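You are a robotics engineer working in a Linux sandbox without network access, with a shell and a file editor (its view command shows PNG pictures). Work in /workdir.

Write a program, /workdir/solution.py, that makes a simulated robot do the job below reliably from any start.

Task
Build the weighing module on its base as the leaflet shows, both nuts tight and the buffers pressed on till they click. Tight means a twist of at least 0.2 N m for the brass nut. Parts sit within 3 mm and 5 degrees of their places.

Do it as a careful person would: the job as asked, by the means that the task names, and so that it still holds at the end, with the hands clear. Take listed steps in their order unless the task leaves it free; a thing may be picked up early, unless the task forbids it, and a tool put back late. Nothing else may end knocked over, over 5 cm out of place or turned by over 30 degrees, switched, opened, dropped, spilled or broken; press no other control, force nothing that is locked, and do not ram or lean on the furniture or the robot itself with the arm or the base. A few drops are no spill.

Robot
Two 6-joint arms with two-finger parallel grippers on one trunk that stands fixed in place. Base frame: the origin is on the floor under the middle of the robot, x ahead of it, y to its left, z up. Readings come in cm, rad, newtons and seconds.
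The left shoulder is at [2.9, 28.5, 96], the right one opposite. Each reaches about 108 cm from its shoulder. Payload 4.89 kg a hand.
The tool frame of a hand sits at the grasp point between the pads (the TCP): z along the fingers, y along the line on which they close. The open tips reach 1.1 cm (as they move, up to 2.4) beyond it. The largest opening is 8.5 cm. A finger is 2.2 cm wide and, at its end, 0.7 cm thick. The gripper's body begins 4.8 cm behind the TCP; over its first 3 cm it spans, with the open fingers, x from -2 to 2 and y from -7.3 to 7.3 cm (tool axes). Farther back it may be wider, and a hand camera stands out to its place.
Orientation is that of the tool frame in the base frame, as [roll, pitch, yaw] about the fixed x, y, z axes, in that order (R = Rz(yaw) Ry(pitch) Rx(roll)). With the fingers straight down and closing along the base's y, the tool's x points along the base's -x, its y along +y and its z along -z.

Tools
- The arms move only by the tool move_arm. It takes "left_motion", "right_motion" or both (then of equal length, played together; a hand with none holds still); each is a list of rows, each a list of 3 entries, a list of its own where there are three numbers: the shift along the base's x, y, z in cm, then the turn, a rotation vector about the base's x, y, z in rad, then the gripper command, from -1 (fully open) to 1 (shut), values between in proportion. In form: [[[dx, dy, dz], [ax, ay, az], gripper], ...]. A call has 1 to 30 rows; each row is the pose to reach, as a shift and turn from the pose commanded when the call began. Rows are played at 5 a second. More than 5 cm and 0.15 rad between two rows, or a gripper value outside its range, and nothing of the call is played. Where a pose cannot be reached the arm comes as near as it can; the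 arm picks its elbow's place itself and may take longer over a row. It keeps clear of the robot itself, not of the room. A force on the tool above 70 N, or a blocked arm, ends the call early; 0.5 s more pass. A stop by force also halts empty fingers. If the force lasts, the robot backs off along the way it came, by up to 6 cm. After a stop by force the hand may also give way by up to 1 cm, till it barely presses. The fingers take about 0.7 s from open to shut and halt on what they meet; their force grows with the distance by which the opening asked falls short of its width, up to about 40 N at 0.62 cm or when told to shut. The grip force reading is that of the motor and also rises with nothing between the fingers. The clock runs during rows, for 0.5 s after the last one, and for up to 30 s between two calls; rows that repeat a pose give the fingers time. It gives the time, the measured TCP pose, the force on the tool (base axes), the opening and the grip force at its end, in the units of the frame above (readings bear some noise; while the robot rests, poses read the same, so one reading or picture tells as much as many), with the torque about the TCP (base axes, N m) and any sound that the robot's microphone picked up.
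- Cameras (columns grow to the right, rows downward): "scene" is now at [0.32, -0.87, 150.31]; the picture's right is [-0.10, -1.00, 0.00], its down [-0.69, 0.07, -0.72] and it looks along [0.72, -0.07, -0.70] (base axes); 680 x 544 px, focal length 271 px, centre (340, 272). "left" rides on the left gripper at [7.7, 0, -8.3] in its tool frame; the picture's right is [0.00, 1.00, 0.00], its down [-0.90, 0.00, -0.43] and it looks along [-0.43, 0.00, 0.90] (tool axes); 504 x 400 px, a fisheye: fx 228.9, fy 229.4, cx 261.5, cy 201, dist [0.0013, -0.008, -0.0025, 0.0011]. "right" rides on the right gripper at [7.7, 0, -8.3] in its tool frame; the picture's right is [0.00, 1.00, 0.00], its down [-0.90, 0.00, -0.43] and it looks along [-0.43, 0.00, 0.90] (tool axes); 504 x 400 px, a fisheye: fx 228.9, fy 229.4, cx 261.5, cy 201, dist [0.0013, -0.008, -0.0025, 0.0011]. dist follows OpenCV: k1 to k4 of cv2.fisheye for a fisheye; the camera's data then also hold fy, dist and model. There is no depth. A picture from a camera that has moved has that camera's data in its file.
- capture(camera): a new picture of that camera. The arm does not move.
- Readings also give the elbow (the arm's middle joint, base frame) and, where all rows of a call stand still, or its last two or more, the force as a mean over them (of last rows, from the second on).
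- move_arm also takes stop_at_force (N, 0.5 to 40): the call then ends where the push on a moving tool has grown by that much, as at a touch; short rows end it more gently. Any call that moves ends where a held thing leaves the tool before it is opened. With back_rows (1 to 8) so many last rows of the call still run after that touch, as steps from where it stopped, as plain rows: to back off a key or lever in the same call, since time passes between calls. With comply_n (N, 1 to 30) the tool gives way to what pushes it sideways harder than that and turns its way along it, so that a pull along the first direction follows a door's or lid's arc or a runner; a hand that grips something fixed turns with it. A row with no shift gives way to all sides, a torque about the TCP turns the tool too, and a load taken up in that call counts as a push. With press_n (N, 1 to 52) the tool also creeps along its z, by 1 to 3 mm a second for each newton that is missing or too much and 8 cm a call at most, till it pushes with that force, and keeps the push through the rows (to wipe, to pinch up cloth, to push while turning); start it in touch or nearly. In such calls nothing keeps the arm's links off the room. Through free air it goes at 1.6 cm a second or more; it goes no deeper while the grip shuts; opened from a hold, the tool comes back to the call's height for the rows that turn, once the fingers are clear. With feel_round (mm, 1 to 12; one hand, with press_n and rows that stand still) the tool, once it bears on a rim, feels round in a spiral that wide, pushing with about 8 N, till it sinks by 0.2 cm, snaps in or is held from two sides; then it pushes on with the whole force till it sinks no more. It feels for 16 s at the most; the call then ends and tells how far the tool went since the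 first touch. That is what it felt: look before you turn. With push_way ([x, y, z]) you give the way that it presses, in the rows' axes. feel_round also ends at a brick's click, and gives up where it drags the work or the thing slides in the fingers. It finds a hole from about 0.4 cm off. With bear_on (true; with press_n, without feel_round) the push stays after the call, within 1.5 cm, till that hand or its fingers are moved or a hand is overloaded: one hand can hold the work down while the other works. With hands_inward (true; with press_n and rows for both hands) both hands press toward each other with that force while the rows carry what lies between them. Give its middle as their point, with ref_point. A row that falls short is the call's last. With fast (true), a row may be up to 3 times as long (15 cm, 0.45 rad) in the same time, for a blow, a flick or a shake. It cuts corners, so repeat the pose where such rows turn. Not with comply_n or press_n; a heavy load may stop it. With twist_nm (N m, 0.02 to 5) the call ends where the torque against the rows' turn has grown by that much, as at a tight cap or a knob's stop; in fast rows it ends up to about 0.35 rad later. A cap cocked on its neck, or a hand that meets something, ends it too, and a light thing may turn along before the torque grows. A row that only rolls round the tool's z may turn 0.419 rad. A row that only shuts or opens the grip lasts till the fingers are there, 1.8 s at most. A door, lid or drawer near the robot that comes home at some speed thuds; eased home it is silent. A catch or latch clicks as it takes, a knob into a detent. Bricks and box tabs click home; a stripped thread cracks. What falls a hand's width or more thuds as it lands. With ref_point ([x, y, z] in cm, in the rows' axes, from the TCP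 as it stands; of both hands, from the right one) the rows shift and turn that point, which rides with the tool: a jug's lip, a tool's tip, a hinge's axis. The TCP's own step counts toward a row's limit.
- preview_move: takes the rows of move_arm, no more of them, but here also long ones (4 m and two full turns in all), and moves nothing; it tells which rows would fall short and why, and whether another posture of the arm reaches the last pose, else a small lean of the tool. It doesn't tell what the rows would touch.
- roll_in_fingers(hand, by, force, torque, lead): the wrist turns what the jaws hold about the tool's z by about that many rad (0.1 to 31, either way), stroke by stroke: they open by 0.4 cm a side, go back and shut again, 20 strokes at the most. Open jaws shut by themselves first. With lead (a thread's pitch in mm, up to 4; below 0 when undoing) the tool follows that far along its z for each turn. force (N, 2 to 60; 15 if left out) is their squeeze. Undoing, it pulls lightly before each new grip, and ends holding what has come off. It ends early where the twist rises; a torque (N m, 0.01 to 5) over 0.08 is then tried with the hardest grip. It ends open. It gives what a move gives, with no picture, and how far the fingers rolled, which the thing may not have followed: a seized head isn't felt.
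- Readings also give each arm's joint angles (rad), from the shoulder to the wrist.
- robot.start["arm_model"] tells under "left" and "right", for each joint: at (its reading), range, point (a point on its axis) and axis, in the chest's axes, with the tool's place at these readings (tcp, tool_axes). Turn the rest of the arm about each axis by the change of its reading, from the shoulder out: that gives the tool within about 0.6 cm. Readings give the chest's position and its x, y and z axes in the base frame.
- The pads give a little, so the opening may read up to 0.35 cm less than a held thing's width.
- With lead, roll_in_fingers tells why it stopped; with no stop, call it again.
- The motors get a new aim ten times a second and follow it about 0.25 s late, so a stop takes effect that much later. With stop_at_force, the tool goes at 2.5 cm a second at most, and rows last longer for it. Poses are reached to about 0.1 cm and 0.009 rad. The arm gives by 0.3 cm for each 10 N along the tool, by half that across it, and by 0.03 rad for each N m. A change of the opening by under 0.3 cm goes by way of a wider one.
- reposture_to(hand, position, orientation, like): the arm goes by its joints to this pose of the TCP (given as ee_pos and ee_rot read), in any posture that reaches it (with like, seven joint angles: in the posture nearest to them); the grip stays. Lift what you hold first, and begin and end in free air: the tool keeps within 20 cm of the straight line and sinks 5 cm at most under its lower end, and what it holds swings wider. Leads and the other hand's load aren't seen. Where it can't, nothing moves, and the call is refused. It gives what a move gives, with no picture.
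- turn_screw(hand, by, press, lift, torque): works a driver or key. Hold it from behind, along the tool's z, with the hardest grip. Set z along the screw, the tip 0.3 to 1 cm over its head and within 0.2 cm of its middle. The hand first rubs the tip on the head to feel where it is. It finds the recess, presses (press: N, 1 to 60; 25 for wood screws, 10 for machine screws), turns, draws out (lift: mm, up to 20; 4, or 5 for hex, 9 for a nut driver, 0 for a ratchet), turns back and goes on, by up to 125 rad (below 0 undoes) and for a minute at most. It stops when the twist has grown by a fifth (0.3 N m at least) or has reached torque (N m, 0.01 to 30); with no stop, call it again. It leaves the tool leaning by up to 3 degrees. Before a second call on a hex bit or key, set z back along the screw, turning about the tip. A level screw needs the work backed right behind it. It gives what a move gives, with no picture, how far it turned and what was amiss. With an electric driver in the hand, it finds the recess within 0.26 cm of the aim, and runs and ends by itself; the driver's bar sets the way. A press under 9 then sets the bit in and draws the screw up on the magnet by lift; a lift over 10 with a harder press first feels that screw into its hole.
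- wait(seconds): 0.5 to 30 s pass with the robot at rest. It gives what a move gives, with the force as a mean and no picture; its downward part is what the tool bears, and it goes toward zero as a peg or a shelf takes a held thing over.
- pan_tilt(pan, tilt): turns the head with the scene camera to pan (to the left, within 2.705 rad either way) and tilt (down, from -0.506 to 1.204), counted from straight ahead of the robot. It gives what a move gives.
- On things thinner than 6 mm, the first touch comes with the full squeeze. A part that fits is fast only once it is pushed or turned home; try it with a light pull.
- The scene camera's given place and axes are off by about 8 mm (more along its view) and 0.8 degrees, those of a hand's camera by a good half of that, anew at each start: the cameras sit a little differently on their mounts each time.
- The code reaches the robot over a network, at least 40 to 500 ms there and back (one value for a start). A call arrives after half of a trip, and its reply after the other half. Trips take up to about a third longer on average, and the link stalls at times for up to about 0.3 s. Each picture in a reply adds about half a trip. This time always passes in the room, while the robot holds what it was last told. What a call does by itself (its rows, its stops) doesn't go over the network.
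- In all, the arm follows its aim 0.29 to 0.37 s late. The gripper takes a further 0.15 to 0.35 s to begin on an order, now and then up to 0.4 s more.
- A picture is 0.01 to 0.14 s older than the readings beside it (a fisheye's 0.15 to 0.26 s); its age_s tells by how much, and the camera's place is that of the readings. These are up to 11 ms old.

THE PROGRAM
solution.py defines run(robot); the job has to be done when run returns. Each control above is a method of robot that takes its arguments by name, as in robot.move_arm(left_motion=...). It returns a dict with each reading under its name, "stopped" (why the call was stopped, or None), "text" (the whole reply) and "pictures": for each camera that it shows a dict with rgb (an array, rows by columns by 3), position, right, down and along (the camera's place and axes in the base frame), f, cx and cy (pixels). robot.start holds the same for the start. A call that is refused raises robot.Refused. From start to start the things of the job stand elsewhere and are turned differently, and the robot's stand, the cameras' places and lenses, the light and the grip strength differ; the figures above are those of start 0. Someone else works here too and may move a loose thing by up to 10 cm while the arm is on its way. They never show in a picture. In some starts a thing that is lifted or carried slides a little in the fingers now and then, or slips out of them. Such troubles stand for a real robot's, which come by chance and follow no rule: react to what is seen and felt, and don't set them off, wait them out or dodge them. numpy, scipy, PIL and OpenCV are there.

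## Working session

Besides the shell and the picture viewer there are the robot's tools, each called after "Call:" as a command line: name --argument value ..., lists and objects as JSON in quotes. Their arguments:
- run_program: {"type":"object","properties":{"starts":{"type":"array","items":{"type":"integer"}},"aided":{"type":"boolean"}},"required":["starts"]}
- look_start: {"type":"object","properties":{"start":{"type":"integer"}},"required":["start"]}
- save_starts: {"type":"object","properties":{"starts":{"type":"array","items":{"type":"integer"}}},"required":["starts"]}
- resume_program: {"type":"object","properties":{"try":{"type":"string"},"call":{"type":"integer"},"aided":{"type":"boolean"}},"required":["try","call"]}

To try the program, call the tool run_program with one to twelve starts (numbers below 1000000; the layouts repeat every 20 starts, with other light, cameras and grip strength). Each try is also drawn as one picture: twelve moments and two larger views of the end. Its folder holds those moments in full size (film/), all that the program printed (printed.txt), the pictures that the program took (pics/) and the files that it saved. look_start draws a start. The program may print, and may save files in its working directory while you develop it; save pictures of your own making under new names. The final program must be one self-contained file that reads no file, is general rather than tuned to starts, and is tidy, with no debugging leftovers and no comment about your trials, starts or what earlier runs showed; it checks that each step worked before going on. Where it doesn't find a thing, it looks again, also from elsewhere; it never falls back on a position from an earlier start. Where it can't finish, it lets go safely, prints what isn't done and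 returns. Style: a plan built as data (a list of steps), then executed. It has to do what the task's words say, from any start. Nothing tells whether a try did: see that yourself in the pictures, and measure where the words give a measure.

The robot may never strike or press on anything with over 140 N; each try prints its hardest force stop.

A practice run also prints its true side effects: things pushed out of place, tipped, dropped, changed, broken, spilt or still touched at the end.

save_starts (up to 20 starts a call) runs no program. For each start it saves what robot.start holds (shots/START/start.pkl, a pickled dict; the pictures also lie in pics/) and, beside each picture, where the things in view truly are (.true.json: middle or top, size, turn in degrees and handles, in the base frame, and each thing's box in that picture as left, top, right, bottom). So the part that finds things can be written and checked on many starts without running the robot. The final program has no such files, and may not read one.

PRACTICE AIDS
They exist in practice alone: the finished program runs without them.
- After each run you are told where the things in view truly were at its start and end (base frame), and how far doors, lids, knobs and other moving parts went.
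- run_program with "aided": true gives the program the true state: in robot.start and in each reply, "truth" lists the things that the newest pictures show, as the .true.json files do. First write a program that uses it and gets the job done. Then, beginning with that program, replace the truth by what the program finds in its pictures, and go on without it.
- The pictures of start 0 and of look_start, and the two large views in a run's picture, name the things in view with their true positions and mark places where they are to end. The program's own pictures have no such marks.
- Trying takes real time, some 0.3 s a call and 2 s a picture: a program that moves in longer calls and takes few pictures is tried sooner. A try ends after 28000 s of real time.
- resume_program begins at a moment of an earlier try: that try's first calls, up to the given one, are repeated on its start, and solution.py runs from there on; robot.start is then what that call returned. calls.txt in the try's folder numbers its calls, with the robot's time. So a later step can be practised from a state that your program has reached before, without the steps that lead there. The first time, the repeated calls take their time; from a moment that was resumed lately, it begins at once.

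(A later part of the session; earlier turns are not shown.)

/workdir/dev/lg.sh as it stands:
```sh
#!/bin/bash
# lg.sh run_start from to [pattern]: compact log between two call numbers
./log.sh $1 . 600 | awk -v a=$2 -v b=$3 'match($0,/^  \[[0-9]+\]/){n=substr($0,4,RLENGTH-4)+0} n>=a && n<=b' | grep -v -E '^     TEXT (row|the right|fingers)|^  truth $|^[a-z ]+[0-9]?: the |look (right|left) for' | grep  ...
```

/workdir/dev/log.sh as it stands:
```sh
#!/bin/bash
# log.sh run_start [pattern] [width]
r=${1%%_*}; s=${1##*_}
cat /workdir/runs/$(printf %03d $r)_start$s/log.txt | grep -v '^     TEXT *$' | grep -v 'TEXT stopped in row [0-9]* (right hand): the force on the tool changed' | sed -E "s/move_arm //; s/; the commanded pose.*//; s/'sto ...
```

```bash
cd /workdir/dev && ./lg.sh 21_52 226 300 . 230 | head -110
```

```text
  [226] t870 r [88.89,-4.09,84.89] r[-3.126,-0.042,-1.323] F=[0.11,0.07,0.09] M=[0.05,0.01,-0.01] w=3.94  
  truth brass nut [90.0,-3.8,79.4] yaw -118.0 tilt 0
  [228] t874 r [87.65,-5.19,89.51] r[3.141,0.002,-2.82] F=[0.18,0.24,-0.2] M=[-0.01,-0.02,-0.01] w=3.94  
  truth brass nut [90.0,-3.8,79.4] yaw -118.0 tilt 0
  inspect lower nut err (0.04,-0.12,0.19) yaw -0.0 tilt 0.0 score 0.92 in base frame (-7.16,-0.12,4.60) yaw -0.0 tilt 0.0 world (90.02,-3.80,78.61) yaw -90.2 tilt 0.0
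== upper spacer (checkpoint 229)
  choose right direct spacer block (80.07,-7.47,74.01) yaw 52.1 tilt 0.0 cost 1.30 lean 0.00 w 3.0 open 4.1
  [230] t879 r [80.04,-7.55,81.55] r[3.14,0.0,-2.232] F=[0.43,-0.1,-0.48] M=[-0.02,-0.01,-0.01] w=3.94  
  [231] t881 r [80.04,-7.55,81.55] r[3.14,0.0,-2.232] F=[0.03,0.16,-0.05] M=[-0.02,0.0,-0.02] w=4.13  
  truth spacer block [80.0,-8.6,74.5] yaw 142.0 tilt 0
  sight False (80.07,-7.47,74.01) yaw 52.1 tilt 0.0
  choose right direct spacer block (80.08,-8.48,74.01) yaw 141.8 tilt 0.0 cost 0.64 lean 0.00 w 3.0 open 4.8
  [233] t886 r [80.05,-8.48,81.56] r[3.139,-0.002,2.471] F=[0.08,-0.16,0.2] M=[0.01,-0.03,-0.02] w=4.13  
  [234] t887 r [80.05,-8.48,81.56] r[3.14,-0.002,2.473] F=[0.04,-0.01,0.0] M=[0.0,-0.01,0.04] w=4.83  
  truth spacer block [80.0,-8.6,74.5] yaw 142.0 tilt 0
  sight True (80.11,-8.53,74.01) yaw 141.3 tilt 0.0
  [236] t889 r [80.15,-8.5,81.44] r[3.14,-0.002,2.465] F=[0.08,-0.04,0.06] M=[0.04,0.02,0.01] w=4.83  
  [237] t893 r {saf: 8} [80.16,-8.47,76.48] r[3.14,0.0,2.465] F=[0.11,0.0,0.08] M=[-0.01,-0.03,0.02] w=4.83  
  truth spacer block [80.0,-8.6,74.5] yaw 142.0 tilt 0
  sight True (80.18,-8.52,74.01) yaw 141.6 tilt 0.0
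  [239] t895 r [80.16,-8.47,76.5] r[3.14,0.0,2.465] F=[0.19,0.0,0.21] M=[0.01,-0.04,-0.01] w=3.02  
  [240] t898 r {saf: 12} [80.1,-8.44,79.52] r[3.14,0.0,2.465] F=[-0.25,0.04,-0.14] M=[0.01,0.0,0.02] w=3.02  
  pick True 3.02
== line_up upper spacer (checkpoint 240)
  [241] t903 r [90.05,-13.15,86.04] r[-3.142,0.0,-1.578] F=[-0.14,-0.1,-0.39] M=[0.01,0.05,-0.04] w=3.02  
  truth spacer block [90.1,-13.1,83.6] yaw -90.0 tilt 0; spacer block [90.0,-4.9,75.9] yaw 90.0 tilt 0
  hold moved [-0.076  0.055  0.424] [-0.    -0.008  0.003] agree 0.91 0.75 centre [ 90.05 -13.02  83.65]
  [243] t905 r [90.13,-13.28,85.18] r[3.14,-0.009,-1.569] F=[0.08,0.11,-0.69] M=[0.02,-0.02,0.01] w=3.02  
  truth spacer block [90.1,-13.3,82.7] yaw -90.0 tilt 1; spacer block [90.0,-4.9,75.9] yaw 90.0 tilt 0
  hold moved [ 0.003 -0.001 -0.003] [0.    0.    0.001] agree 0.91 0.75 centre [ 90.13 -13.18  82.79]
  [245] t907 r [90.17,-13.2,84.84] r[3.14,-0.009,-1.569] F=[-0.02,0.2,-0.37] M=[-0.02,0.0,0.02] w=3.02  
  [246] t909 r {saf: 6} [90.17,-13.19,84.44] r[3.14,-0.009,-1.569] F=[0.1,1.0,1.2] M=[-0.03,-0.01,0.01] w=3.02 row 10: FORCE
  lower gap 2.94
  [247] t927 r {FEEL10 3} [90.06,-12.96,84.33] r[-3.14,-0.01,-1.587] F=[-0.03,0.43,7.55] M=[-0.15,0.04,-0.01] w=3.02  {'went': [-0.13,0.23,-0.11]}
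  [248] t936 r {FEEL10 3} [89.61,-13.2,81.43] r[-3.124,0.032,-1.576] F=[0.05,-0.02,6.39] M=[0.03,0.0,0.0] w=3.02 row 2: SANK
  [249] t938 r {saf: 6} [89.64,-13.12,81.52] r[-3.138,-0.014,-1.569] F=[-0.82,-0.92,2.53] M=[0.03,-0.06,-0.02] w=3.02  
  [250] t939 r {saf: 3} [89.64,-13.11,81.52] r[-3.138,-0.014,-1.569] F=[-1.0,0.7,1.0] M=[0.03,-0.03,0.0] w=3.02 row 3: FORCE
  fitted,off home [-0.514  0.099  0.019] [-0.007 -0.004  0.001]
  [251] t941 r [89.75,-13.12,81.54] r[-3.138,-0.014,-1.569] F=[-0.14,-0.17,0.32] M=[-0.02,-0.02,-0.05] w=4.22  
  [252] t943 r [89.63,-13.1,82.97] r[-3.138,-0.014,-1.569] F=[0.37,0.12,0.09] M=[0.02,0.02,-0.02] w=4.22  
  [253] t944 r [89.73,-13.08,87.46] r[-3.138,-0.014,-1.569] F=[-0.51,-0.1,0.39] M=[0.01,0.02,-0.01] w=4.22  
  truth spacer block [89.6,-13.1,79.1] yaw -90.0 tilt 0; spacer block [90.0,-4.9,75.9] yaw 90.0 tilt 0
  [255] t949 r [91.01,-13.57,89.11] r[3.138,0.003,-3.072] F=[-0.21,0.03,0.24] M=[-0.02,-0.02,0.0] w=4.22  
  truth spacer block [89.6,-13.1,79.1] yaw -90.0 tilt 0; spacer block [90.0,-4.9,75.9] yaw 90.0 tilt 0
!! Trouble in inspect at call 256: the spacer block does not sit right
== upper spacer (checkpoint 256)
  choose right MOVE spacer block (89.67,-13.05,78.70) yaw -90.8 tilt 0.0 cost 3.37 lean 0.00 w 3.0 open 4.8
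  [257] t954 r [89.59,-13.08,86.27] r[3.137,0.003,-1.585] F=[0.18,0.16,-0.22] M=[0.02,0.0,0.01] w=4.22  
  [258] t955 r [89.59,-13.08,86.28] r[3.137,0.003,-1.585] F=[-0.01,0.13,-0.06] M=[-0.03,-0.02,-0.04] w=4.86  
  truth spacer block [89.6,-13.1,79.1] yaw -90.0 tilt 0; spacer block [90.0,-4.9,75.9] yaw 90.0 tilt 0
  sight True (89.68,-13.10,78.70) yaw -90.4 tilt 0.0
  [260] t957 r [89.67,-13.18,86.24] r[3.14,-0.002,-1.578] F=[0.23,-0.06,0.12] M=[0.02,0.01,0.03] w=4.86  
  [261] t961 r {saf: 8} [89.72,-13.0,81.37] r[3.14,-0.002,-1.578] F=[0.23,0.06,-0.22] M=[0.04,-0.01,0.01] w=4.86  
  truth spacer block [89.6,-13.1,79.1] yaw -90.0 tilt 0; spacer block [90.0,-4.9,75.9] yaw 90.0 tilt 0
  sight True (89.64,-13.09,78.70) yaw -90.8 tilt 0.0
  [263] t963 r [89.69,-13.0,81.37] r[3.14,-0.002,-1.58] F=[-0.71,0.08,0.18] M=[-0.01,0.02,-0.01] w=2.98  
  [264] t966 r {saf: 12} [89.69,-13.03,86.28] r[3.14,-0.002,-1.578] F=[-0.25,-0.11,-0.35] M=[-0.02,-0.04,-0.02] w=2.98  
  pick True 2.98
  [265] t971 r [78.11,-11.99,79.19] r[-3.138,0.0,-3.141] F=[0.07,0.12,-0.64] M=[0.0,-0.02,0.02] w=2.98  
  truth spacer block [78.0,-12.0,76.9] yaw 180.0 tilt 0
  hold moved [-0.05   0.047  0.021] [-0.    -0.001  0.008] agree 0.88 0.75 centre [ 78.04 -11.9   77.01]
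  [267] t972 r [77.98,-12.07,78.68] r[-3.138,-0.002,-3.133] F=[0.35,-0.01,-0.12] M=[0.01,0.02,0.01] w=2.98  
  [268] t976 r {saf: 4} [78.11,-12.02,76.77] r[-3.138,-0.002,-3.133] F=[-1.1,0.0,0.9] M=[0.0,0.0,-0.01] w=2.98 row 12: FORCE
  [269] t977 r [78.1,-12.02,76.77] r[-3.138,-0.002,-3.133] F=[-0.07,-0.25,0.08] M=[0.0,-0.02,0.0] w=4.25  
  [270] t979 r [78.1,-12.0,78.28] r[-3.138,-0.002,-3.133] F=[-0.18,-0.03,0.18] M=[-0.01,0.0,0.0] w=4.25  
  [271] t981 r [78.09,-12.01,81.82] r[-3.138,-0.002,-3.133] F=[-0.3,0.2,0.27] M=[0.06,-0.02,0.0] w=4.25  
  truth spacer block [78.0,-12.0,74.5] yaw -180.0 tilt 0
  sight True (78.03,-11.96,74.01) yaw 179.9 tilt 0.0
  put down; astray []
  choose right direct spacer block (78.03,-11.96,74.01) yaw 179.9 tilt 0.0 cost 0.50 lean 0.00 w 4.4 open 6.2
  [273] t986 r [78.01,-11.97,81.34] r[3.138,0.0,-1.578] F=[-0.11,-0.27,-0.11] M=[-0.01,0.01,-0.03] w=4.25  
  [274] t988 r [78.0,-11.97,81.34] r[3.138,0.0,-1.578] F=[0.05,-0.17,0.09] M=[0.02,0.0,-0.03] w=6.24  
  truth spacer block [78.0,-12.0,74.5] yaw -180.0 tilt 0
  sight True (77.98,-11.90,74.01) yaw -179.9 tilt 0.0
  [276] t990 r [78.01,-11.87,81.36] r[3.138,0.0,-1.569] F=[-0.16,0.22,-0.08] M=[-0.03,0.01,0.03] w=6.24  
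  [277] t994 r {saf: 8} [77.92,-11.9,76.34] r[3.138,0.0,-1.569] F=[0.16,0.33,0.12] M=[0.01,0.01,0.0] w=6.24  
  truth spacer block [78.0,-12.0,74.5] yaw -180.0 tilt 0
  sight True (77.94,-11.87,74.01) yaw -179.9 tilt 0.0
  [279] t997 r [77.97,-11.89,76.35] r[3.138,0.0,-1.569] F=[-0.02,-0.08,0.06] M=[-0.02,0.02,-0.03] w=4.4  
  [280] t999 r {saf: 12} [77.97,-11.9,78.34] r[3.138,0.0,-1.569] F=[0.25,0.13,-0.13] M=[-0.02,0.0,-0.02] w=4.4  
  pick True 4.4
== line_up upper spacer (checkpoint 280)
  [281] t1003 r [90.07,-13.14,85.85] r[-3.136,0.0,3.139] F=[0.11,0.21,0.03] M=[-0.03,-0.02,0.01] w=4.4  
  truth spacer block [89.9,-13.2,84.0] yaw 90.0 tilt 0; spacer block [90.0,-4.9,75.9] yaw 90.0 tilt 0
  hold moved [ 0.05   0.041 -0.011] [-0.    -0.001  0.003] agree 0.84 0.80 centre [ 90.04 -13.06  84.05]
  [283] t1005 r [90.17,-13.18,84.6] r[3.138,0.001,-3.137] F=[0.01,0.19,-0.75] M=[-0.01,0.0,-0.02] w=4.4  
  truth spacer block [90.1,-13.2,82.8] yaw 90.0 tilt 0; spacer block [90.0,-4.9,75.9] yaw 90.0 tilt 0
  hold moved [-0.032  0.005  0.009] [-0.     0.002  0.005] agree 0.86 0.80 centre [ 90.17 -13.08  82.8 ]
  [285] t1007 r [90.05,-13.17,84.28] r[3.138,0.001,-3.137] F=[-0.08,-0.19,-0.04] M=[-0.04,0.0,0.02] w=4.4  
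  [286] t1010 r {saf: 6} [90.13,-13.1,83.81] r[-3.136,0.0,-3.135] F=[-0.2,0.1,1.7] M=[-0.05,0.03,-0.04] w=4.4 row 10: FORCE
  lower gap 2.87
  [287] t1016 r {FEEL10 3} [89.76,-13.05,82.51] r[-3.121,0.002,-3.136] F=[-0.36,-0.32,6.34] M=[-0.04,0.01,0.01] w=4.4 row 2: SANK
  [288] t1022 r {FEEL10 3} [89.74,-13.22,80.92] r[3.136,0.009,3.135] F=[-0.55,-0.08,6.05] M=[0.02,-0.02,0.0] w=4.4 row 2: SANK
  [289] t1024 r {saf: 6} [89.76,-13.21,80.95] r[-3.138,0.0,-3.14] F=[-0.15,0.37,0.37] M=[0.04,-0.04,0.02] w=4.4  
  [290] t1025 r {saf: 3} [89.77,-13.21,80.95] r[-3.138,0.0,-3.14] F=[-0.4,0.5,0.1] M=[0.02,-0.01,-0.03] w=4.4 row 3: FORCE
  fitted,off home [-0.32  -0.061  0.012] [-0.003  0.001 -0.005]
  [291] t1026 r [89.76,-13.21,80.93] r[-3.138,0.0,-3.134] F=[-0.12,0.12,0.07] M=[0.02,-0.01,0.0] w=5.59  
  [292] t1028 r [89.73,-13.2,82.42] r[-3.138,0.0,-3.134] F=[-0.21,-0.05,0.16] M=[0.0,0.0,-0.01] w=5.59  
  [293] t1030 r [89.74,-13.2,86.8] r[-3.138,0.0,-3.134] F=[-0.09,0.14,0.17] M=[0.0,0.01,-0.03] w=5.59  
  truth spacer block [89.6,-13.2,79.1] yaw 90.0 tilt 0; spacer block [90.0,-4.9,75.9] yaw 90.0 tilt 0
  [295] t1035 r [90.05,-10.28,89.24] r[-3.14,0.002,-1.639] F=[-0.31,-0.12,0.05] M=[-0.01,-0.02,-0.02] w=5.59  
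  truth spacer block [89.6,-13.2,79.1] yaw 90.0 tilt 0; spacer block [90.0,-4.9,75.9] yaw 90.0 tilt 0
!! Trouble in inspect at call 296: the spacer block does not sit right
== upper spacer (checkpoint 296)
  choose right MOVE spacer block (89.68,-13.13,78.67) yaw -90.8 tilt 0.0 cost 3.37 lean 0.00 w 3.0 open 4.8
  [297] t1037 r [89.67,-13.13,86.18] r[-3.141,0.0,-1.583] F=[-0.03,0.2,-0.33] M=[-0.01,0.01,-0.02] w=5.59  
  [298] t1039 r [89.68,-13.14,86.19] r[-3.141,0.0,-1.583] F=[0.01,-0.17,-0.14] M=[-0.04,-0.01,0.02] w=4.79  
  truth spacer block [89.6,-13.2,79.1] yaw 90.0 tilt 0; spacer block [90.0,-4.9,75.9] yaw 90.0 tilt 0
  sight True (89.66,-13.12,78.67) yaw -90.4 tilt 0.0
  [300] t1041 r [89.68,-13.14,86.19] r[3.142,0.0,-1.574] F=[0.02,0.09,0.03] M=[-0.01,0.03,-0.02] w=4.79  
```

```bash
cd /workdir/dev && ls runs 2>/dev/null; ls ../runs | tail -15; ls ../runs/021_start52 | head -20
```

```text
020_start36
020_start37
020_start38
021_start39
021_start40
021_start41
021_start42
021_start43
021_start44
021_start45
021_start46
021_start47
021_start48
021_start49
021_start52
calls.txt
ck_120.pkl
ck_135.pkl
ck_143.pkl
ck_158.pkl
ck_166.pkl
ck_229.pkl
ck_240.pkl
ck_256.pkl
ck_280.pkl
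ck_296.pkl
ck_320.pkl
ck_336.pkl
ck_360.pkl
ck_361.pkl
ck_381.pkl
ck_391.pkl
ck_40.pkl
ck_407.pkl
ck_417.pkl
```

```bash
cd /workdir/runs && ls 021_start52 | grep -v -E '^(ck_|look_)'; ls 019_start15 | grep -v -E '^(ck_|look_)'; cd ../dev; for r in 019_start15 019_start16 019_start17 019_start18 019_start19 019_start20 019_start21 019_start22 019_start23 019_start24 019_start26 019_start27 021_start39 021_start40 021_start41 021_start42 021_start43 021_start44 021_start45 021_start46 021_start47 021_start48 021_start49 021_start52; do echo "== $r"; grep -h -E 'inspect (load cell|upper spacer|carrier|pan|upper nut) ' ../runs/$r/log.txt | sed -E 's/ world.*//' | cut -c1-140; done
```

```text
calls.txt
film
film.png
log.txt
pics
printed.txt
solution.py
calls.txt
film
film.png
log.txt
pics
printed.txt
solution.py
== 019_start15
  inspect load cell err (-0.04,0.02,0.09) yaw -0.2 tilt 0.5 score 0.88 in base frame (-2.04,0.02,2.40) yaw -0.2 tilt 0.0
  inspect upper spacer err (0.01,-0.04,0.05) yaw 0.1 tilt 0.0 score 0.91 in base frame (2.07,-0.04,4.60) yaw -0.1 tilt 0.0
  inspect carrier err (0.05,0.03,0.09) yaw 0.2 tilt 0.6 score 0.93 in base frame (3.21,0.03,5.60) yaw 0.0 tilt 0.0
  inspect upper nut err (-0.00,0.01,0.12) yaw 0.0 tilt 0.0 score 0.90 in base frame (3.16,0.01,6.60) yaw -0.2 tilt 0.0
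  inspect pan err (0.05,-0.01,0.05) yaw -0.4 tilt 0.5 score 0.91 in base frame (3.26,0.03,8.70) yaw -0.4 tilt 0.0
== 019_start16
  inspect load cell err (0.04,-0.04,0.13) yaw -0.2 tilt 0.5 score 0.87 in base frame (-1.96,-0.04,2.40) yaw -0.2 tilt 0.0
  inspect upper spacer err (-0.00,0.08,0.01) yaw 0.1 tilt 0.0 score 0.91 in base frame (2.13,0.03,4.60) yaw -0.1 tilt 0.0
  inspect carrier err (-0.06,-0.04,0.08) yaw -0.2 tilt 0.6 score 0.94 in base frame (3.18,-0.09,5.60) yaw -0.4 tilt 0.0
  inspect upper nut err (-0.01,-0.05,0.16) yaw 0.0 tilt 0.0 score 0.90 in base frame (3.23,-0.10,6.60) yaw -0.2 tilt 0.0
  inspect pan err (-0.06,-0.13,0.04) yaw 0.2 tilt 0.7 score 0.91 in base frame (3.11,-0.22,8.70) yaw -0.2 tilt 0.0
== 019_start17
  inspect load cell err (-0.01,0.03,0.09) yaw -0.0 tilt 1.2 score 0.83 in base frame (-2.01,0.03,2.40) yaw -0.0 tilt 0.0
  inspect upper spacer err (-0.05,-0.10,0.07) yaw 0.3 tilt 0.0 score 0.88 in base frame (2.04,-0.08,4.60) yaw 0.3 tilt 0.0
  inspect carrier err (-0.09,-0.07,0.09) yaw 0.2 tilt 0.7 score 0.91 in base frame (3.10,-0.04,5.60) yaw 0.2 tilt 0.0
  inspect upper nut err (0.01,-0.06,0.11) yaw 0.0 tilt 0.0 score 0.88 in base frame (3.20,-0.03,6.60) yaw -0.0 tilt 0.0
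  inspect pan err (0.01,-0.05,0.06) yaw 0.7 tilt 0.4 score 0.89 in base frame (3.11,-0.09,8.70) yaw 0.8 tilt 0.0
== 019_start18
  inspect load cell err (0.01,0.04,0.12) yaw -0.0 tilt 0.9 score 0.88 in base frame (-1.99,0.04,2.40) yaw -0.0 tilt 0.0
  inspect upper spacer err (0.03,-0.01,0.09) yaw 0.1 tilt 0.0 score 0.92 in base frame (2.13,0.03,4.60) yaw 0.1 tilt 0.0
  inspect carrier err (-0.00,-0.10,0.07) yaw 0.1 tilt 0.6 score 0.92 in base frame (3.21,-0.06,5.60) yaw 0.0 tilt 0.0
  inspect upper nut err (-0.00,-0.01,0.12) yaw 0.0 tilt 0.0 score 0.91 in base frame (3.20,0.03,6.60) yaw -0.0 tilt 0.0
  inspect pan err (0.04,-0.05,0.07) yaw -0.1 tilt 0.3 score 0.91 in base frame (3.24,-0.11,8.70) yaw -0.0 tilt 0.0
== 019_start19
  inspect load cell err (-0.02,0.06,0.11) yaw -0.1 tilt 0.5 score 0.79 in base frame (-2.02,0.06,2.40) yaw -0.1 tilt 0.0
  inspect upper spacer err (-0.07,0.04,0.03) yaw -0.2 tilt 0.0 score 0.89 in base frame (2.01,0.09,4.60) yaw -0.3 tilt 0.0
  inspect carrier err (-0.06,-0.01,0.05) yaw 0.1 tilt 0.8 score 0.90 in base frame (3.12,0.04,5.60) yaw 0.0 tilt 0.0
  inspect upper nut err (-0.02,-0.01,0.02) yaw 0.0 tilt 0.0 score 0.91 in base frame (3.16,0.04,6.60) yaw -0.1 tilt 0.0
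  inspect pan err (0.02,-0.06,0.05) yaw -0.1 tilt 0.2 score 0.91 in base frame (3.14,-0.02,8.70) yaw -0.1 tilt 0.0
== 019_start20
  inspect load cell err (-0.04,-0.02,0.24) yaw -0.3 tilt 2.0 score 0.78 in base frame (-2.04,-0.02,2.40) yaw -0.3 tilt 0.0
  inspect upper spacer err (-0.11,-0.03,0.12) yaw -1.4 tilt 0.0 score 0.81 in base frame (1.95,-0.07,4.60) yaw -1.7 tilt 0.0
  inspect carrier err (-0.00,-0.08,0.08) yaw -0.5 tilt 0.6 score 0.88 in base frame (3.16,-0.13,5.60) yaw -0.7 tilt 0.0
  inspect upper nut err (-0.03,-0.02,0.11) yaw 0.0 tilt 0.0 score 0.89 in base frame (3.13,-0.06,6.60) yaw -0.3 tilt 0.0
  inspect pan err (-0.01,-0.04,0.04) yaw -0.0 tilt 1.3 score 0.82 in base frame (3.15,-0.17,8.70) yaw -0.8 tilt 0.0
== 019_start21
  inspect load cell err (0.04,0.03,0.09) yaw -0.4 tilt 0.6 score 0.85 in base frame (-1.96,0.03,2.40) yaw -0.4 tilt 0.0
  inspect upper spacer err (-0.06,0.05,0.02) yaw -0.1 tilt 0.0 score 0.91 in base frame (2.08,0.05,4.60) yaw -0.5 tilt 0.0
  inspect carrier err (0.02,-0.01,0.08) yaw 0.1 tilt 0.4 score 0.92 in base frame (3.26,-0.02,5.60) yaw -0.3 tilt 0.0
  inspect upper nut err (-0.02,0.02,0.10) yaw 0.0 tilt 0.0 score 0.89 in base frame (3.22,0.01,6.60) yaw -0.4 tilt 0.0
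  inspect pan err (0.10,0.05,0.04) yaw 0.0 tilt 0.1 score 0.92 in base frame (3.37,0.04,8.70) yaw -0.3 tilt 0.0
== 019_start22
  inspect load cell err (-0.05,0.06,0.22) yaw -0.0 tilt 1.9 score 0.85 in base frame (-2.05,0.06,2.40) yaw -0.0 tilt 0.0
  inspect upper spacer err (0.04,-0.11,0.11) yaw 0.1 tilt 0.0 score 0.85 in base frame (2.09,-0.05,4.60) yaw 0.1 tilt 0.0
  inspect carrier err (-0.07,-0.02,0.11) yaw 0.1 tilt 0.4 score 0.89 in base frame (3.07,0.03,5.60) yaw 0.1 tilt 0.0
  inspect upper nut err (-0.05,-0.09,0.17) yaw 0.0 tilt 0.0 score 0.85 in base frame (3.10,-0.03,6.60) yaw -0.0 tilt 0.0
  inspect pan err (-0.06,0.02,0.05) yaw -0.1 tilt 0.5 score 0.89 in base frame (3.01,0.05,8.70) yaw 0.0 tilt 0.0
== 019_start23
  inspect load cell err (0.06,-0.06,0.11) yaw 0.1 tilt 0.3 score 0.90 in base frame (-1.94,-0.06,2.40) yaw 0.1 tilt 0.0
  inspect upper spacer err (0.04,0.04,0.10) yaw 0.2 tilt 0.0 score 0.93 in base frame (2.20,-0.00,4.60) yaw 0.3 tilt 0.0
  inspect carrier err (0.04,0.02,0.07) yaw 0.5 tilt 0.2 score 0.95 in base frame (3.29,-0.02,5.60) yaw 0.6 tilt 0.0
  inspect upper nut err (-0.00,-0.02,0.08) yaw 0.0 tilt 0.0 score 0.93 in base frame (3.25,-0.06,6.60) yaw 0.1 tilt 0.0
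  inspect pan err (-0.07,0.01,0.08) yaw -0.1 tilt 0.5 score 0.90 in base frame (3.22,-0.02,8.70) yaw 0.5 tilt 0.0
== 019_start24
  inspect load cell err (-0.04,0.01,0.22) yaw -0.0 tilt 0.5 score 0.88 in base frame (-2.04,0.01,2.40) yaw -0.0 tilt 0.0
  inspect upper spacer err (-0.08,0.06,0.10) yaw -0.6 tilt 0.0 score 0.85 in base frame (1.98,0.06,4.60) yaw -0.7 tilt 0.0
  inspect carrier err (0.05,-0.04,0.14) yaw -0.2 tilt 0.3 score 0.89 in base frame (3.22,-0.04,5.60) yaw -0.3 tilt 0.0
  inspect upper nut err (-0.04,0.01,0.12) yaw 0.0 tilt 0.0 score 0.82 in base frame (3.12,0.02,6.60) yaw -0.0 tilt 0.0
  inspect pan err (0.05,-0.01,0.08) yaw -0.9 tilt 0.5 score 0.89 in base frame (3.27,-0.05,8.70) yaw -1.1 tilt 0.0
== 019_start26
  inspect load cell err (0.01,0.01,0.15) yaw -0.4 tilt 0.7 score 0.82 in base frame (-1.99,0.01,2.40) yaw -0.4 tilt 0.0
  inspect upper spacer err (0.03,-0.03,0.08) yaw 0.4 tilt 0.0 score 0.86 in base frame (2.14,-0.05,4.60) yaw 0.0 tilt 0.0
  inspect carrier err (-0.01,-0.07,0.13) yaw 0.1 tilt 0.3 score 0.89 in base frame (3.20,-0.10,5.60) yaw -0.3 tilt 0.0
  inspect upper nut err (-0.00,-0.02,0.15) yaw -0.0 tilt 0.0 score 0.89 in base frame (3.20,-0.05,6.60) yaw -0.4 tilt 0.0
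  inspect pan err (0.03,-0.08,0.04) yaw 0.1 tilt 0.2 score 0.88 in base frame (3.23,-0.18,8.70) yaw -0.2 tilt 0.0
== 019_start27
  inspect load cell err (-0.04,-0.02,0.23) yaw -0.2 tilt 0.3 score 0.80 in base frame (-2.04,-0.02,2.40) yaw -0.2 tilt 0.0
  inspect upper spacer err (0.08,-0.06,0.17) yaw 0.0 tilt 0.0 score 0.89 in base frame (2.14,-0.10,4.60) yaw -0.1 tilt 0.0
  inspect carrier err (0.03,0.05,0.09) yaw -0.2 tilt 0.4 score 0.90 in base frame (3.20,0.01,5.60) yaw -0.3 tilt 0.0
  inspect upper nut err (-0.01,-0.05,0.17) yaw -0.0 tilt 0.0 score 0.89 in base frame (3.15,-0.08,6.60) yaw -0.2 tilt 0.0
  inspect pan err (-0.06,-0.05,0.07) yaw 0.0 tilt 0.2 score 0.87 in base frame (3.13,-0.04,8.70) yaw -0.3 tilt 0.0
== 021_start39
  inspect load cell err (0.01,0.05,0.15) yaw 0.1 tilt 0.6 score 0.83 in base frame (-1.99,0.05,2.40) yaw 0.1 tilt 0.0
  inspect upper spacer err (0.03,-0.04,0.03) yaw -0.3 tilt 0.0 score 0.87 in base frame (2.13,0.01,4.60) yaw -0.2 tilt 0.0
  inspect carrier err (-0.04,0.04,0.15) yaw 0.0 tilt 0.3 score 0.92 in base frame (3.17,0.09,5.60) yaw 0.1 tilt 0.0
  inspect upper nut err (-0.01,0.01,0.11) yaw 0.0 tilt 0.0 score 0.88 in base frame (3.19,0.07,6.60) yaw 0.1 tilt 0.0
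  inspect pan err (0.04,0.08,0.07) yaw -0.1 tilt 0.2 score 0.90 in base frame (3.20,0.17,8.70) yaw 0.1 tilt 0.0
== 021_start40
  inspect load cell err (0.01,-0.01,0.15) yaw -0.4 tilt 0.9 score 0.87 in base frame (-1.99,-0.01,2.40) yaw -0.4 tilt 0.0
  inspect upper spacer err (0.01,-0.10,0.10) yaw 0.0 tilt 0.1 score 0.88 in base frame (2.12,-0.14,4.60) yaw -0.4 tilt 0.0
  inspect carrier err (0.03,-0.05,0.08) yaw 0.6 tilt 0.6 score 0.90 in base frame (3.24,-0.10,5.60) yaw 0.1 tilt 0.0
  inspect upper nut err (0.02,-0.03,0.13) yaw 0.0 tilt 0.0 score 0.87 in base frame (3.23,-0.08,6.60) yaw -0.4 tilt 0.0
  inspect pan err (0.02,-0.07,0.05) yaw 0.1 tilt 0.4 score 0.91 in base frame (3.26,-0.16,8.70) yaw 0.2 tilt 0.0
== 021_start41
  inspect load cell err (-0.03,0.01,0.23) yaw 0.1 tilt 1.0 score 0.89 in base frame (-2.03,0.01,2.40) yaw 0.1 tilt 0.0
  inspect upper spacer err (-0.11,-0.03,0.07) yaw -0.5 tilt 0.0 score 0.91 in base frame (1.96,-0.01,4.60) yaw -0.4 tilt 0.0
  inspect carrier err (-0.01,0.01,0.09) yaw -0.1 tilt 0.5 score 0.92 in base frame (3.17,0.03,5.60) yaw -0.0 tilt 0.0
  inspect upper nut err (-0.06,0.01,0.10) yaw 0.0 tilt 0.0 score 0.89 in base frame (3.12,0.03,6.60) yaw 0.1 tilt 0.0
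  inspect pan err (-0.06,0.02,0.04) yaw -0.2 tilt 0.8 score 0.91 in base frame (3.10,0.05,8.70) yaw -0.3 tilt 0.0
== 021_start42
  inspect load cell err (0.01,0.04,0.08) yaw -0.2 tilt 0.4 score 0.91 in base frame (-1.99,0.04,2.40) yaw -0.2 tilt 0.0
  inspect upper spacer err (-0.07,-0.08,0.03) yaw -0.2 tilt 0.0 score 0.89 in base frame (2.05,-0.06,4.60) yaw -0.3 tilt 0.0
  inspect carrier err (-0.06,-0.04,0.08) yaw 0.2 tilt 0.7 score 0.94 in base frame (3.16,-0.02,5.60) yaw 0.1 tilt 0.0
  inspect upper nut err (-0.00,-0.05,0.08) yaw 0.0 tilt 0.0 score 0.89 in base frame (3.21,-0.03,6.60) yaw -0.2 tilt 0.0
  inspect pan err (-0.05,-0.00,0.02) yaw 0.1 tilt 0.5 score 0.93 in base frame (3.11,-0.02,8.70) yaw 0.2 tilt 0.0
== 021_start43
  inspect load cell err (-0.02,-0.05,0.12) yaw -0.3 tilt 0.7 score 0.85 in base frame (-2.02,-0.05,2.40) yaw -0.3 tilt 0.0
  inspect upper spacer err (0.00,0.06,0.01) yaw 0.2 tilt 0.0 score 0.92 in base frame (2.08,-0.01,4.60) yaw -0.1 tilt 0.0
  inspect carrier err (-0.05,0.03,0.08) yaw -0.2 tilt 0.5 score 0.94 in base frame (3.14,-0.04,5.60) yaw -0.5 tilt 0.0
  inspect upper nut err (-0.02,-0.06,0.17) yaw 0.0 tilt 0.0 score 0.88 in base frame (3.16,-0.13,6.60) yaw -0.3 tilt 0.0
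  inspect pan err (-0.01,0.11,0.05) yaw -0.1 tilt 0.3 score 0.91 in base frame (3.12,0.06,8.70) yaw -0.5 tilt 0.0
== 021_start44
  inspect load cell err (0.05,0.03,0.11) yaw -0.2 tilt 1.3 score 0.81 in base frame (-1.95,0.03,2.40) yaw -0.2 tilt 0.0
  inspect upper spacer err (-0.08,-0.00,0.03) yaw 0.4 tilt 0.0 score 0.88 in base frame (2.07,0.02,4.60) yaw 0.2 tilt 0.0
  inspect carrier err (-0.08,-0.01,0.07) yaw -0.2 tilt 0.4 score 0.91 in base frame (3.17,0.01,5.60) yaw -0.4 tilt 0.0
  inspect upper nut err (0.01,-0.01,0.04) yaw 0.0 tilt 0.0 score 0.90 in base frame (3.26,0.01,6.60) yaw -0.2 tilt 0.0
  inspect pan err (0.06,-0.08,0.07) yaw -0.0 tilt 0.3 score 0.89 in base frame (3.23,-0.08,8.70) yaw -0.4 tilt 0.0
== 021_start45
  inspect load cell err (-0.08,0.01,0.08) yaw -0.2 tilt 0.6 score 0.85 in base frame (-2.08,0.01,2.40) yaw -0.2 tilt 0.0
  inspect upper spacer err (-0.00,0.03,0.07) yaw -0.6 tilt 0.0 score 0.87 in base frame (2.01,0.03,4.60) yaw -0.8 tilt 0.0
  inspect carrier err (0.05,-0.07,0.06) yaw 0.2 tilt 0.6 score 0.90 in base frame (3.16,-0.07,5.60) yaw -0.0 tilt 0.0
  inspect upper nut err (0.01,-0.06,0.09) yaw 0.0 tilt 0.0 score 0.84 in base frame (3.13,-0.07,6.60) yaw -0.2 tilt 0.0
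== 021_start46
  inspect load cell err (-0.05,0.10,0.16) yaw 0.3 tilt 0.8 score 0.87 in base frame (-2.05,0.10,2.40) yaw 0.3 tilt 0.0
  inspect upper spacer err (0.02,-0.07,0.05) yaw -0.1 tilt 0.0 score 0.88 in base frame (2.06,0.05,4.60) yaw 0.2 tilt 0.0
  inspect carrier err (0.02,-0.08,0.08) yaw -0.3 tilt 0.7 score 0.90 in base frame (3.17,0.04,5.60) yaw -0.1 tilt 0.0
  inspect upper nut err (-0.03,-0.07,0.12) yaw 0.0 tilt 0.0 score 0.88 in base frame (3.12,0.05,6.60) yaw 0.3 tilt 0.0
  inspect pan err (-0.01,-0.06,0.06) yaw 0.1 tilt 0.4 score 0.90 in base frame (3.16,-0.01,8.70) yaw 0.0 tilt 0.0
== 021_start47
  inspect load cell err (-0.07,0.11,0.10) yaw 0.0 tilt 1.1 score 0.84 in base frame (-2.07,0.11,2.40) yaw 0.0 tilt 0.0
  inspect upper spacer err (-0.05,-0.04,0.06) yaw -0.1 tilt 0.0 score 0.88 in base frame (1.98,0.07,4.60) yaw -0.0 tilt 0.0
  inspect carrier err (0.02,-0.09,0.06) yaw 0.4 tilt 0.6 score 0.93 in base frame (3.15,0.02,5.60) yaw 0.5 tilt 0.0
  inspect upper nut err (0.01,-0.04,0.11) yaw 0.0 tilt 0.0 score 0.91 in base frame (3.14,0.07,6.60) yaw 0.0 tilt 0.0
  inspect pan err (0.13,-0.03,0.07) yaw -0.2 tilt 0.3 score 0.90 in base frame (3.28,-0.01,8.70) yaw 0.3 tilt 0.0
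== 021_start48
  inspect load cell err (-0.00,0.07,0.19) yaw 0.2 tilt 0.5 score 0.89 in base frame (-2.00,0.07,2.40) yaw 0.2 tilt 0.0
  inspect upper spacer err (0.08,-0.01,0.06) yaw -0.6 tilt 0.0 score 0.85 in base frame (2.17,0.07,4.60) yaw -0.4 tilt 0.0
  inspect carrier err (0.06,0.01,0.05) yaw -0.1 tilt 0.1 score 0.91 in base frame (3.26,0.10,5.60) yaw 0.1 tilt 0.0
  inspect upper nut err (-0.01,-0.04,0.10) yaw 0.0 tilt 0.0 score 0.85 in base frame (3.19,0.05,6.60) yaw 0.2 tilt 0.0
  inspect pan err (-0.04,-0.07,0.04) yaw 0.1 tilt 0.7 score 0.90 in base frame (3.22,0.03,8.70) yaw 0.1 tilt 0.0
== 021_start49
  inspect load cell err (0.01,0.03,0.11) yaw 0.3 tilt 0.4 score 0.82 in base frame (-1.99,0.03,2.40) yaw 0.3 tilt 0.0
  inspect upper spacer err (-0.03,0.07,0.04) yaw -0.3 tilt 0.0 score 0.91 in base frame (2.08,0.12,4.60) yaw 0.0 tilt 0.0
  inspect carrier err (-0.04,-0.02,0.06) yaw 0.2 tilt 0.6 score 0.90 in base frame (3.17,0.04,5.60) yaw 0.5 tilt 0.0
  inspect upper nut err (-0.06,0.05,0.15) yaw 0.0 tilt 0.0 score 0.92 in base frame (3.15,0.10,6.60) yaw 0.3 tilt 0.0
  inspect pan err (0.02,-0.03,0.07) yaw 0.3 tilt 0.5 score 0.90 in base frame (3.19,0.01,8.70) yaw 0.8 tilt 0.0
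== 021_start52
  inspect load cell err (0.05,-0.02,0.24) yaw -0.2 tilt 1.3 score 0.79 in base frame (-1.95,-0.02,2.40) yaw -0.2 tilt 0.0
```

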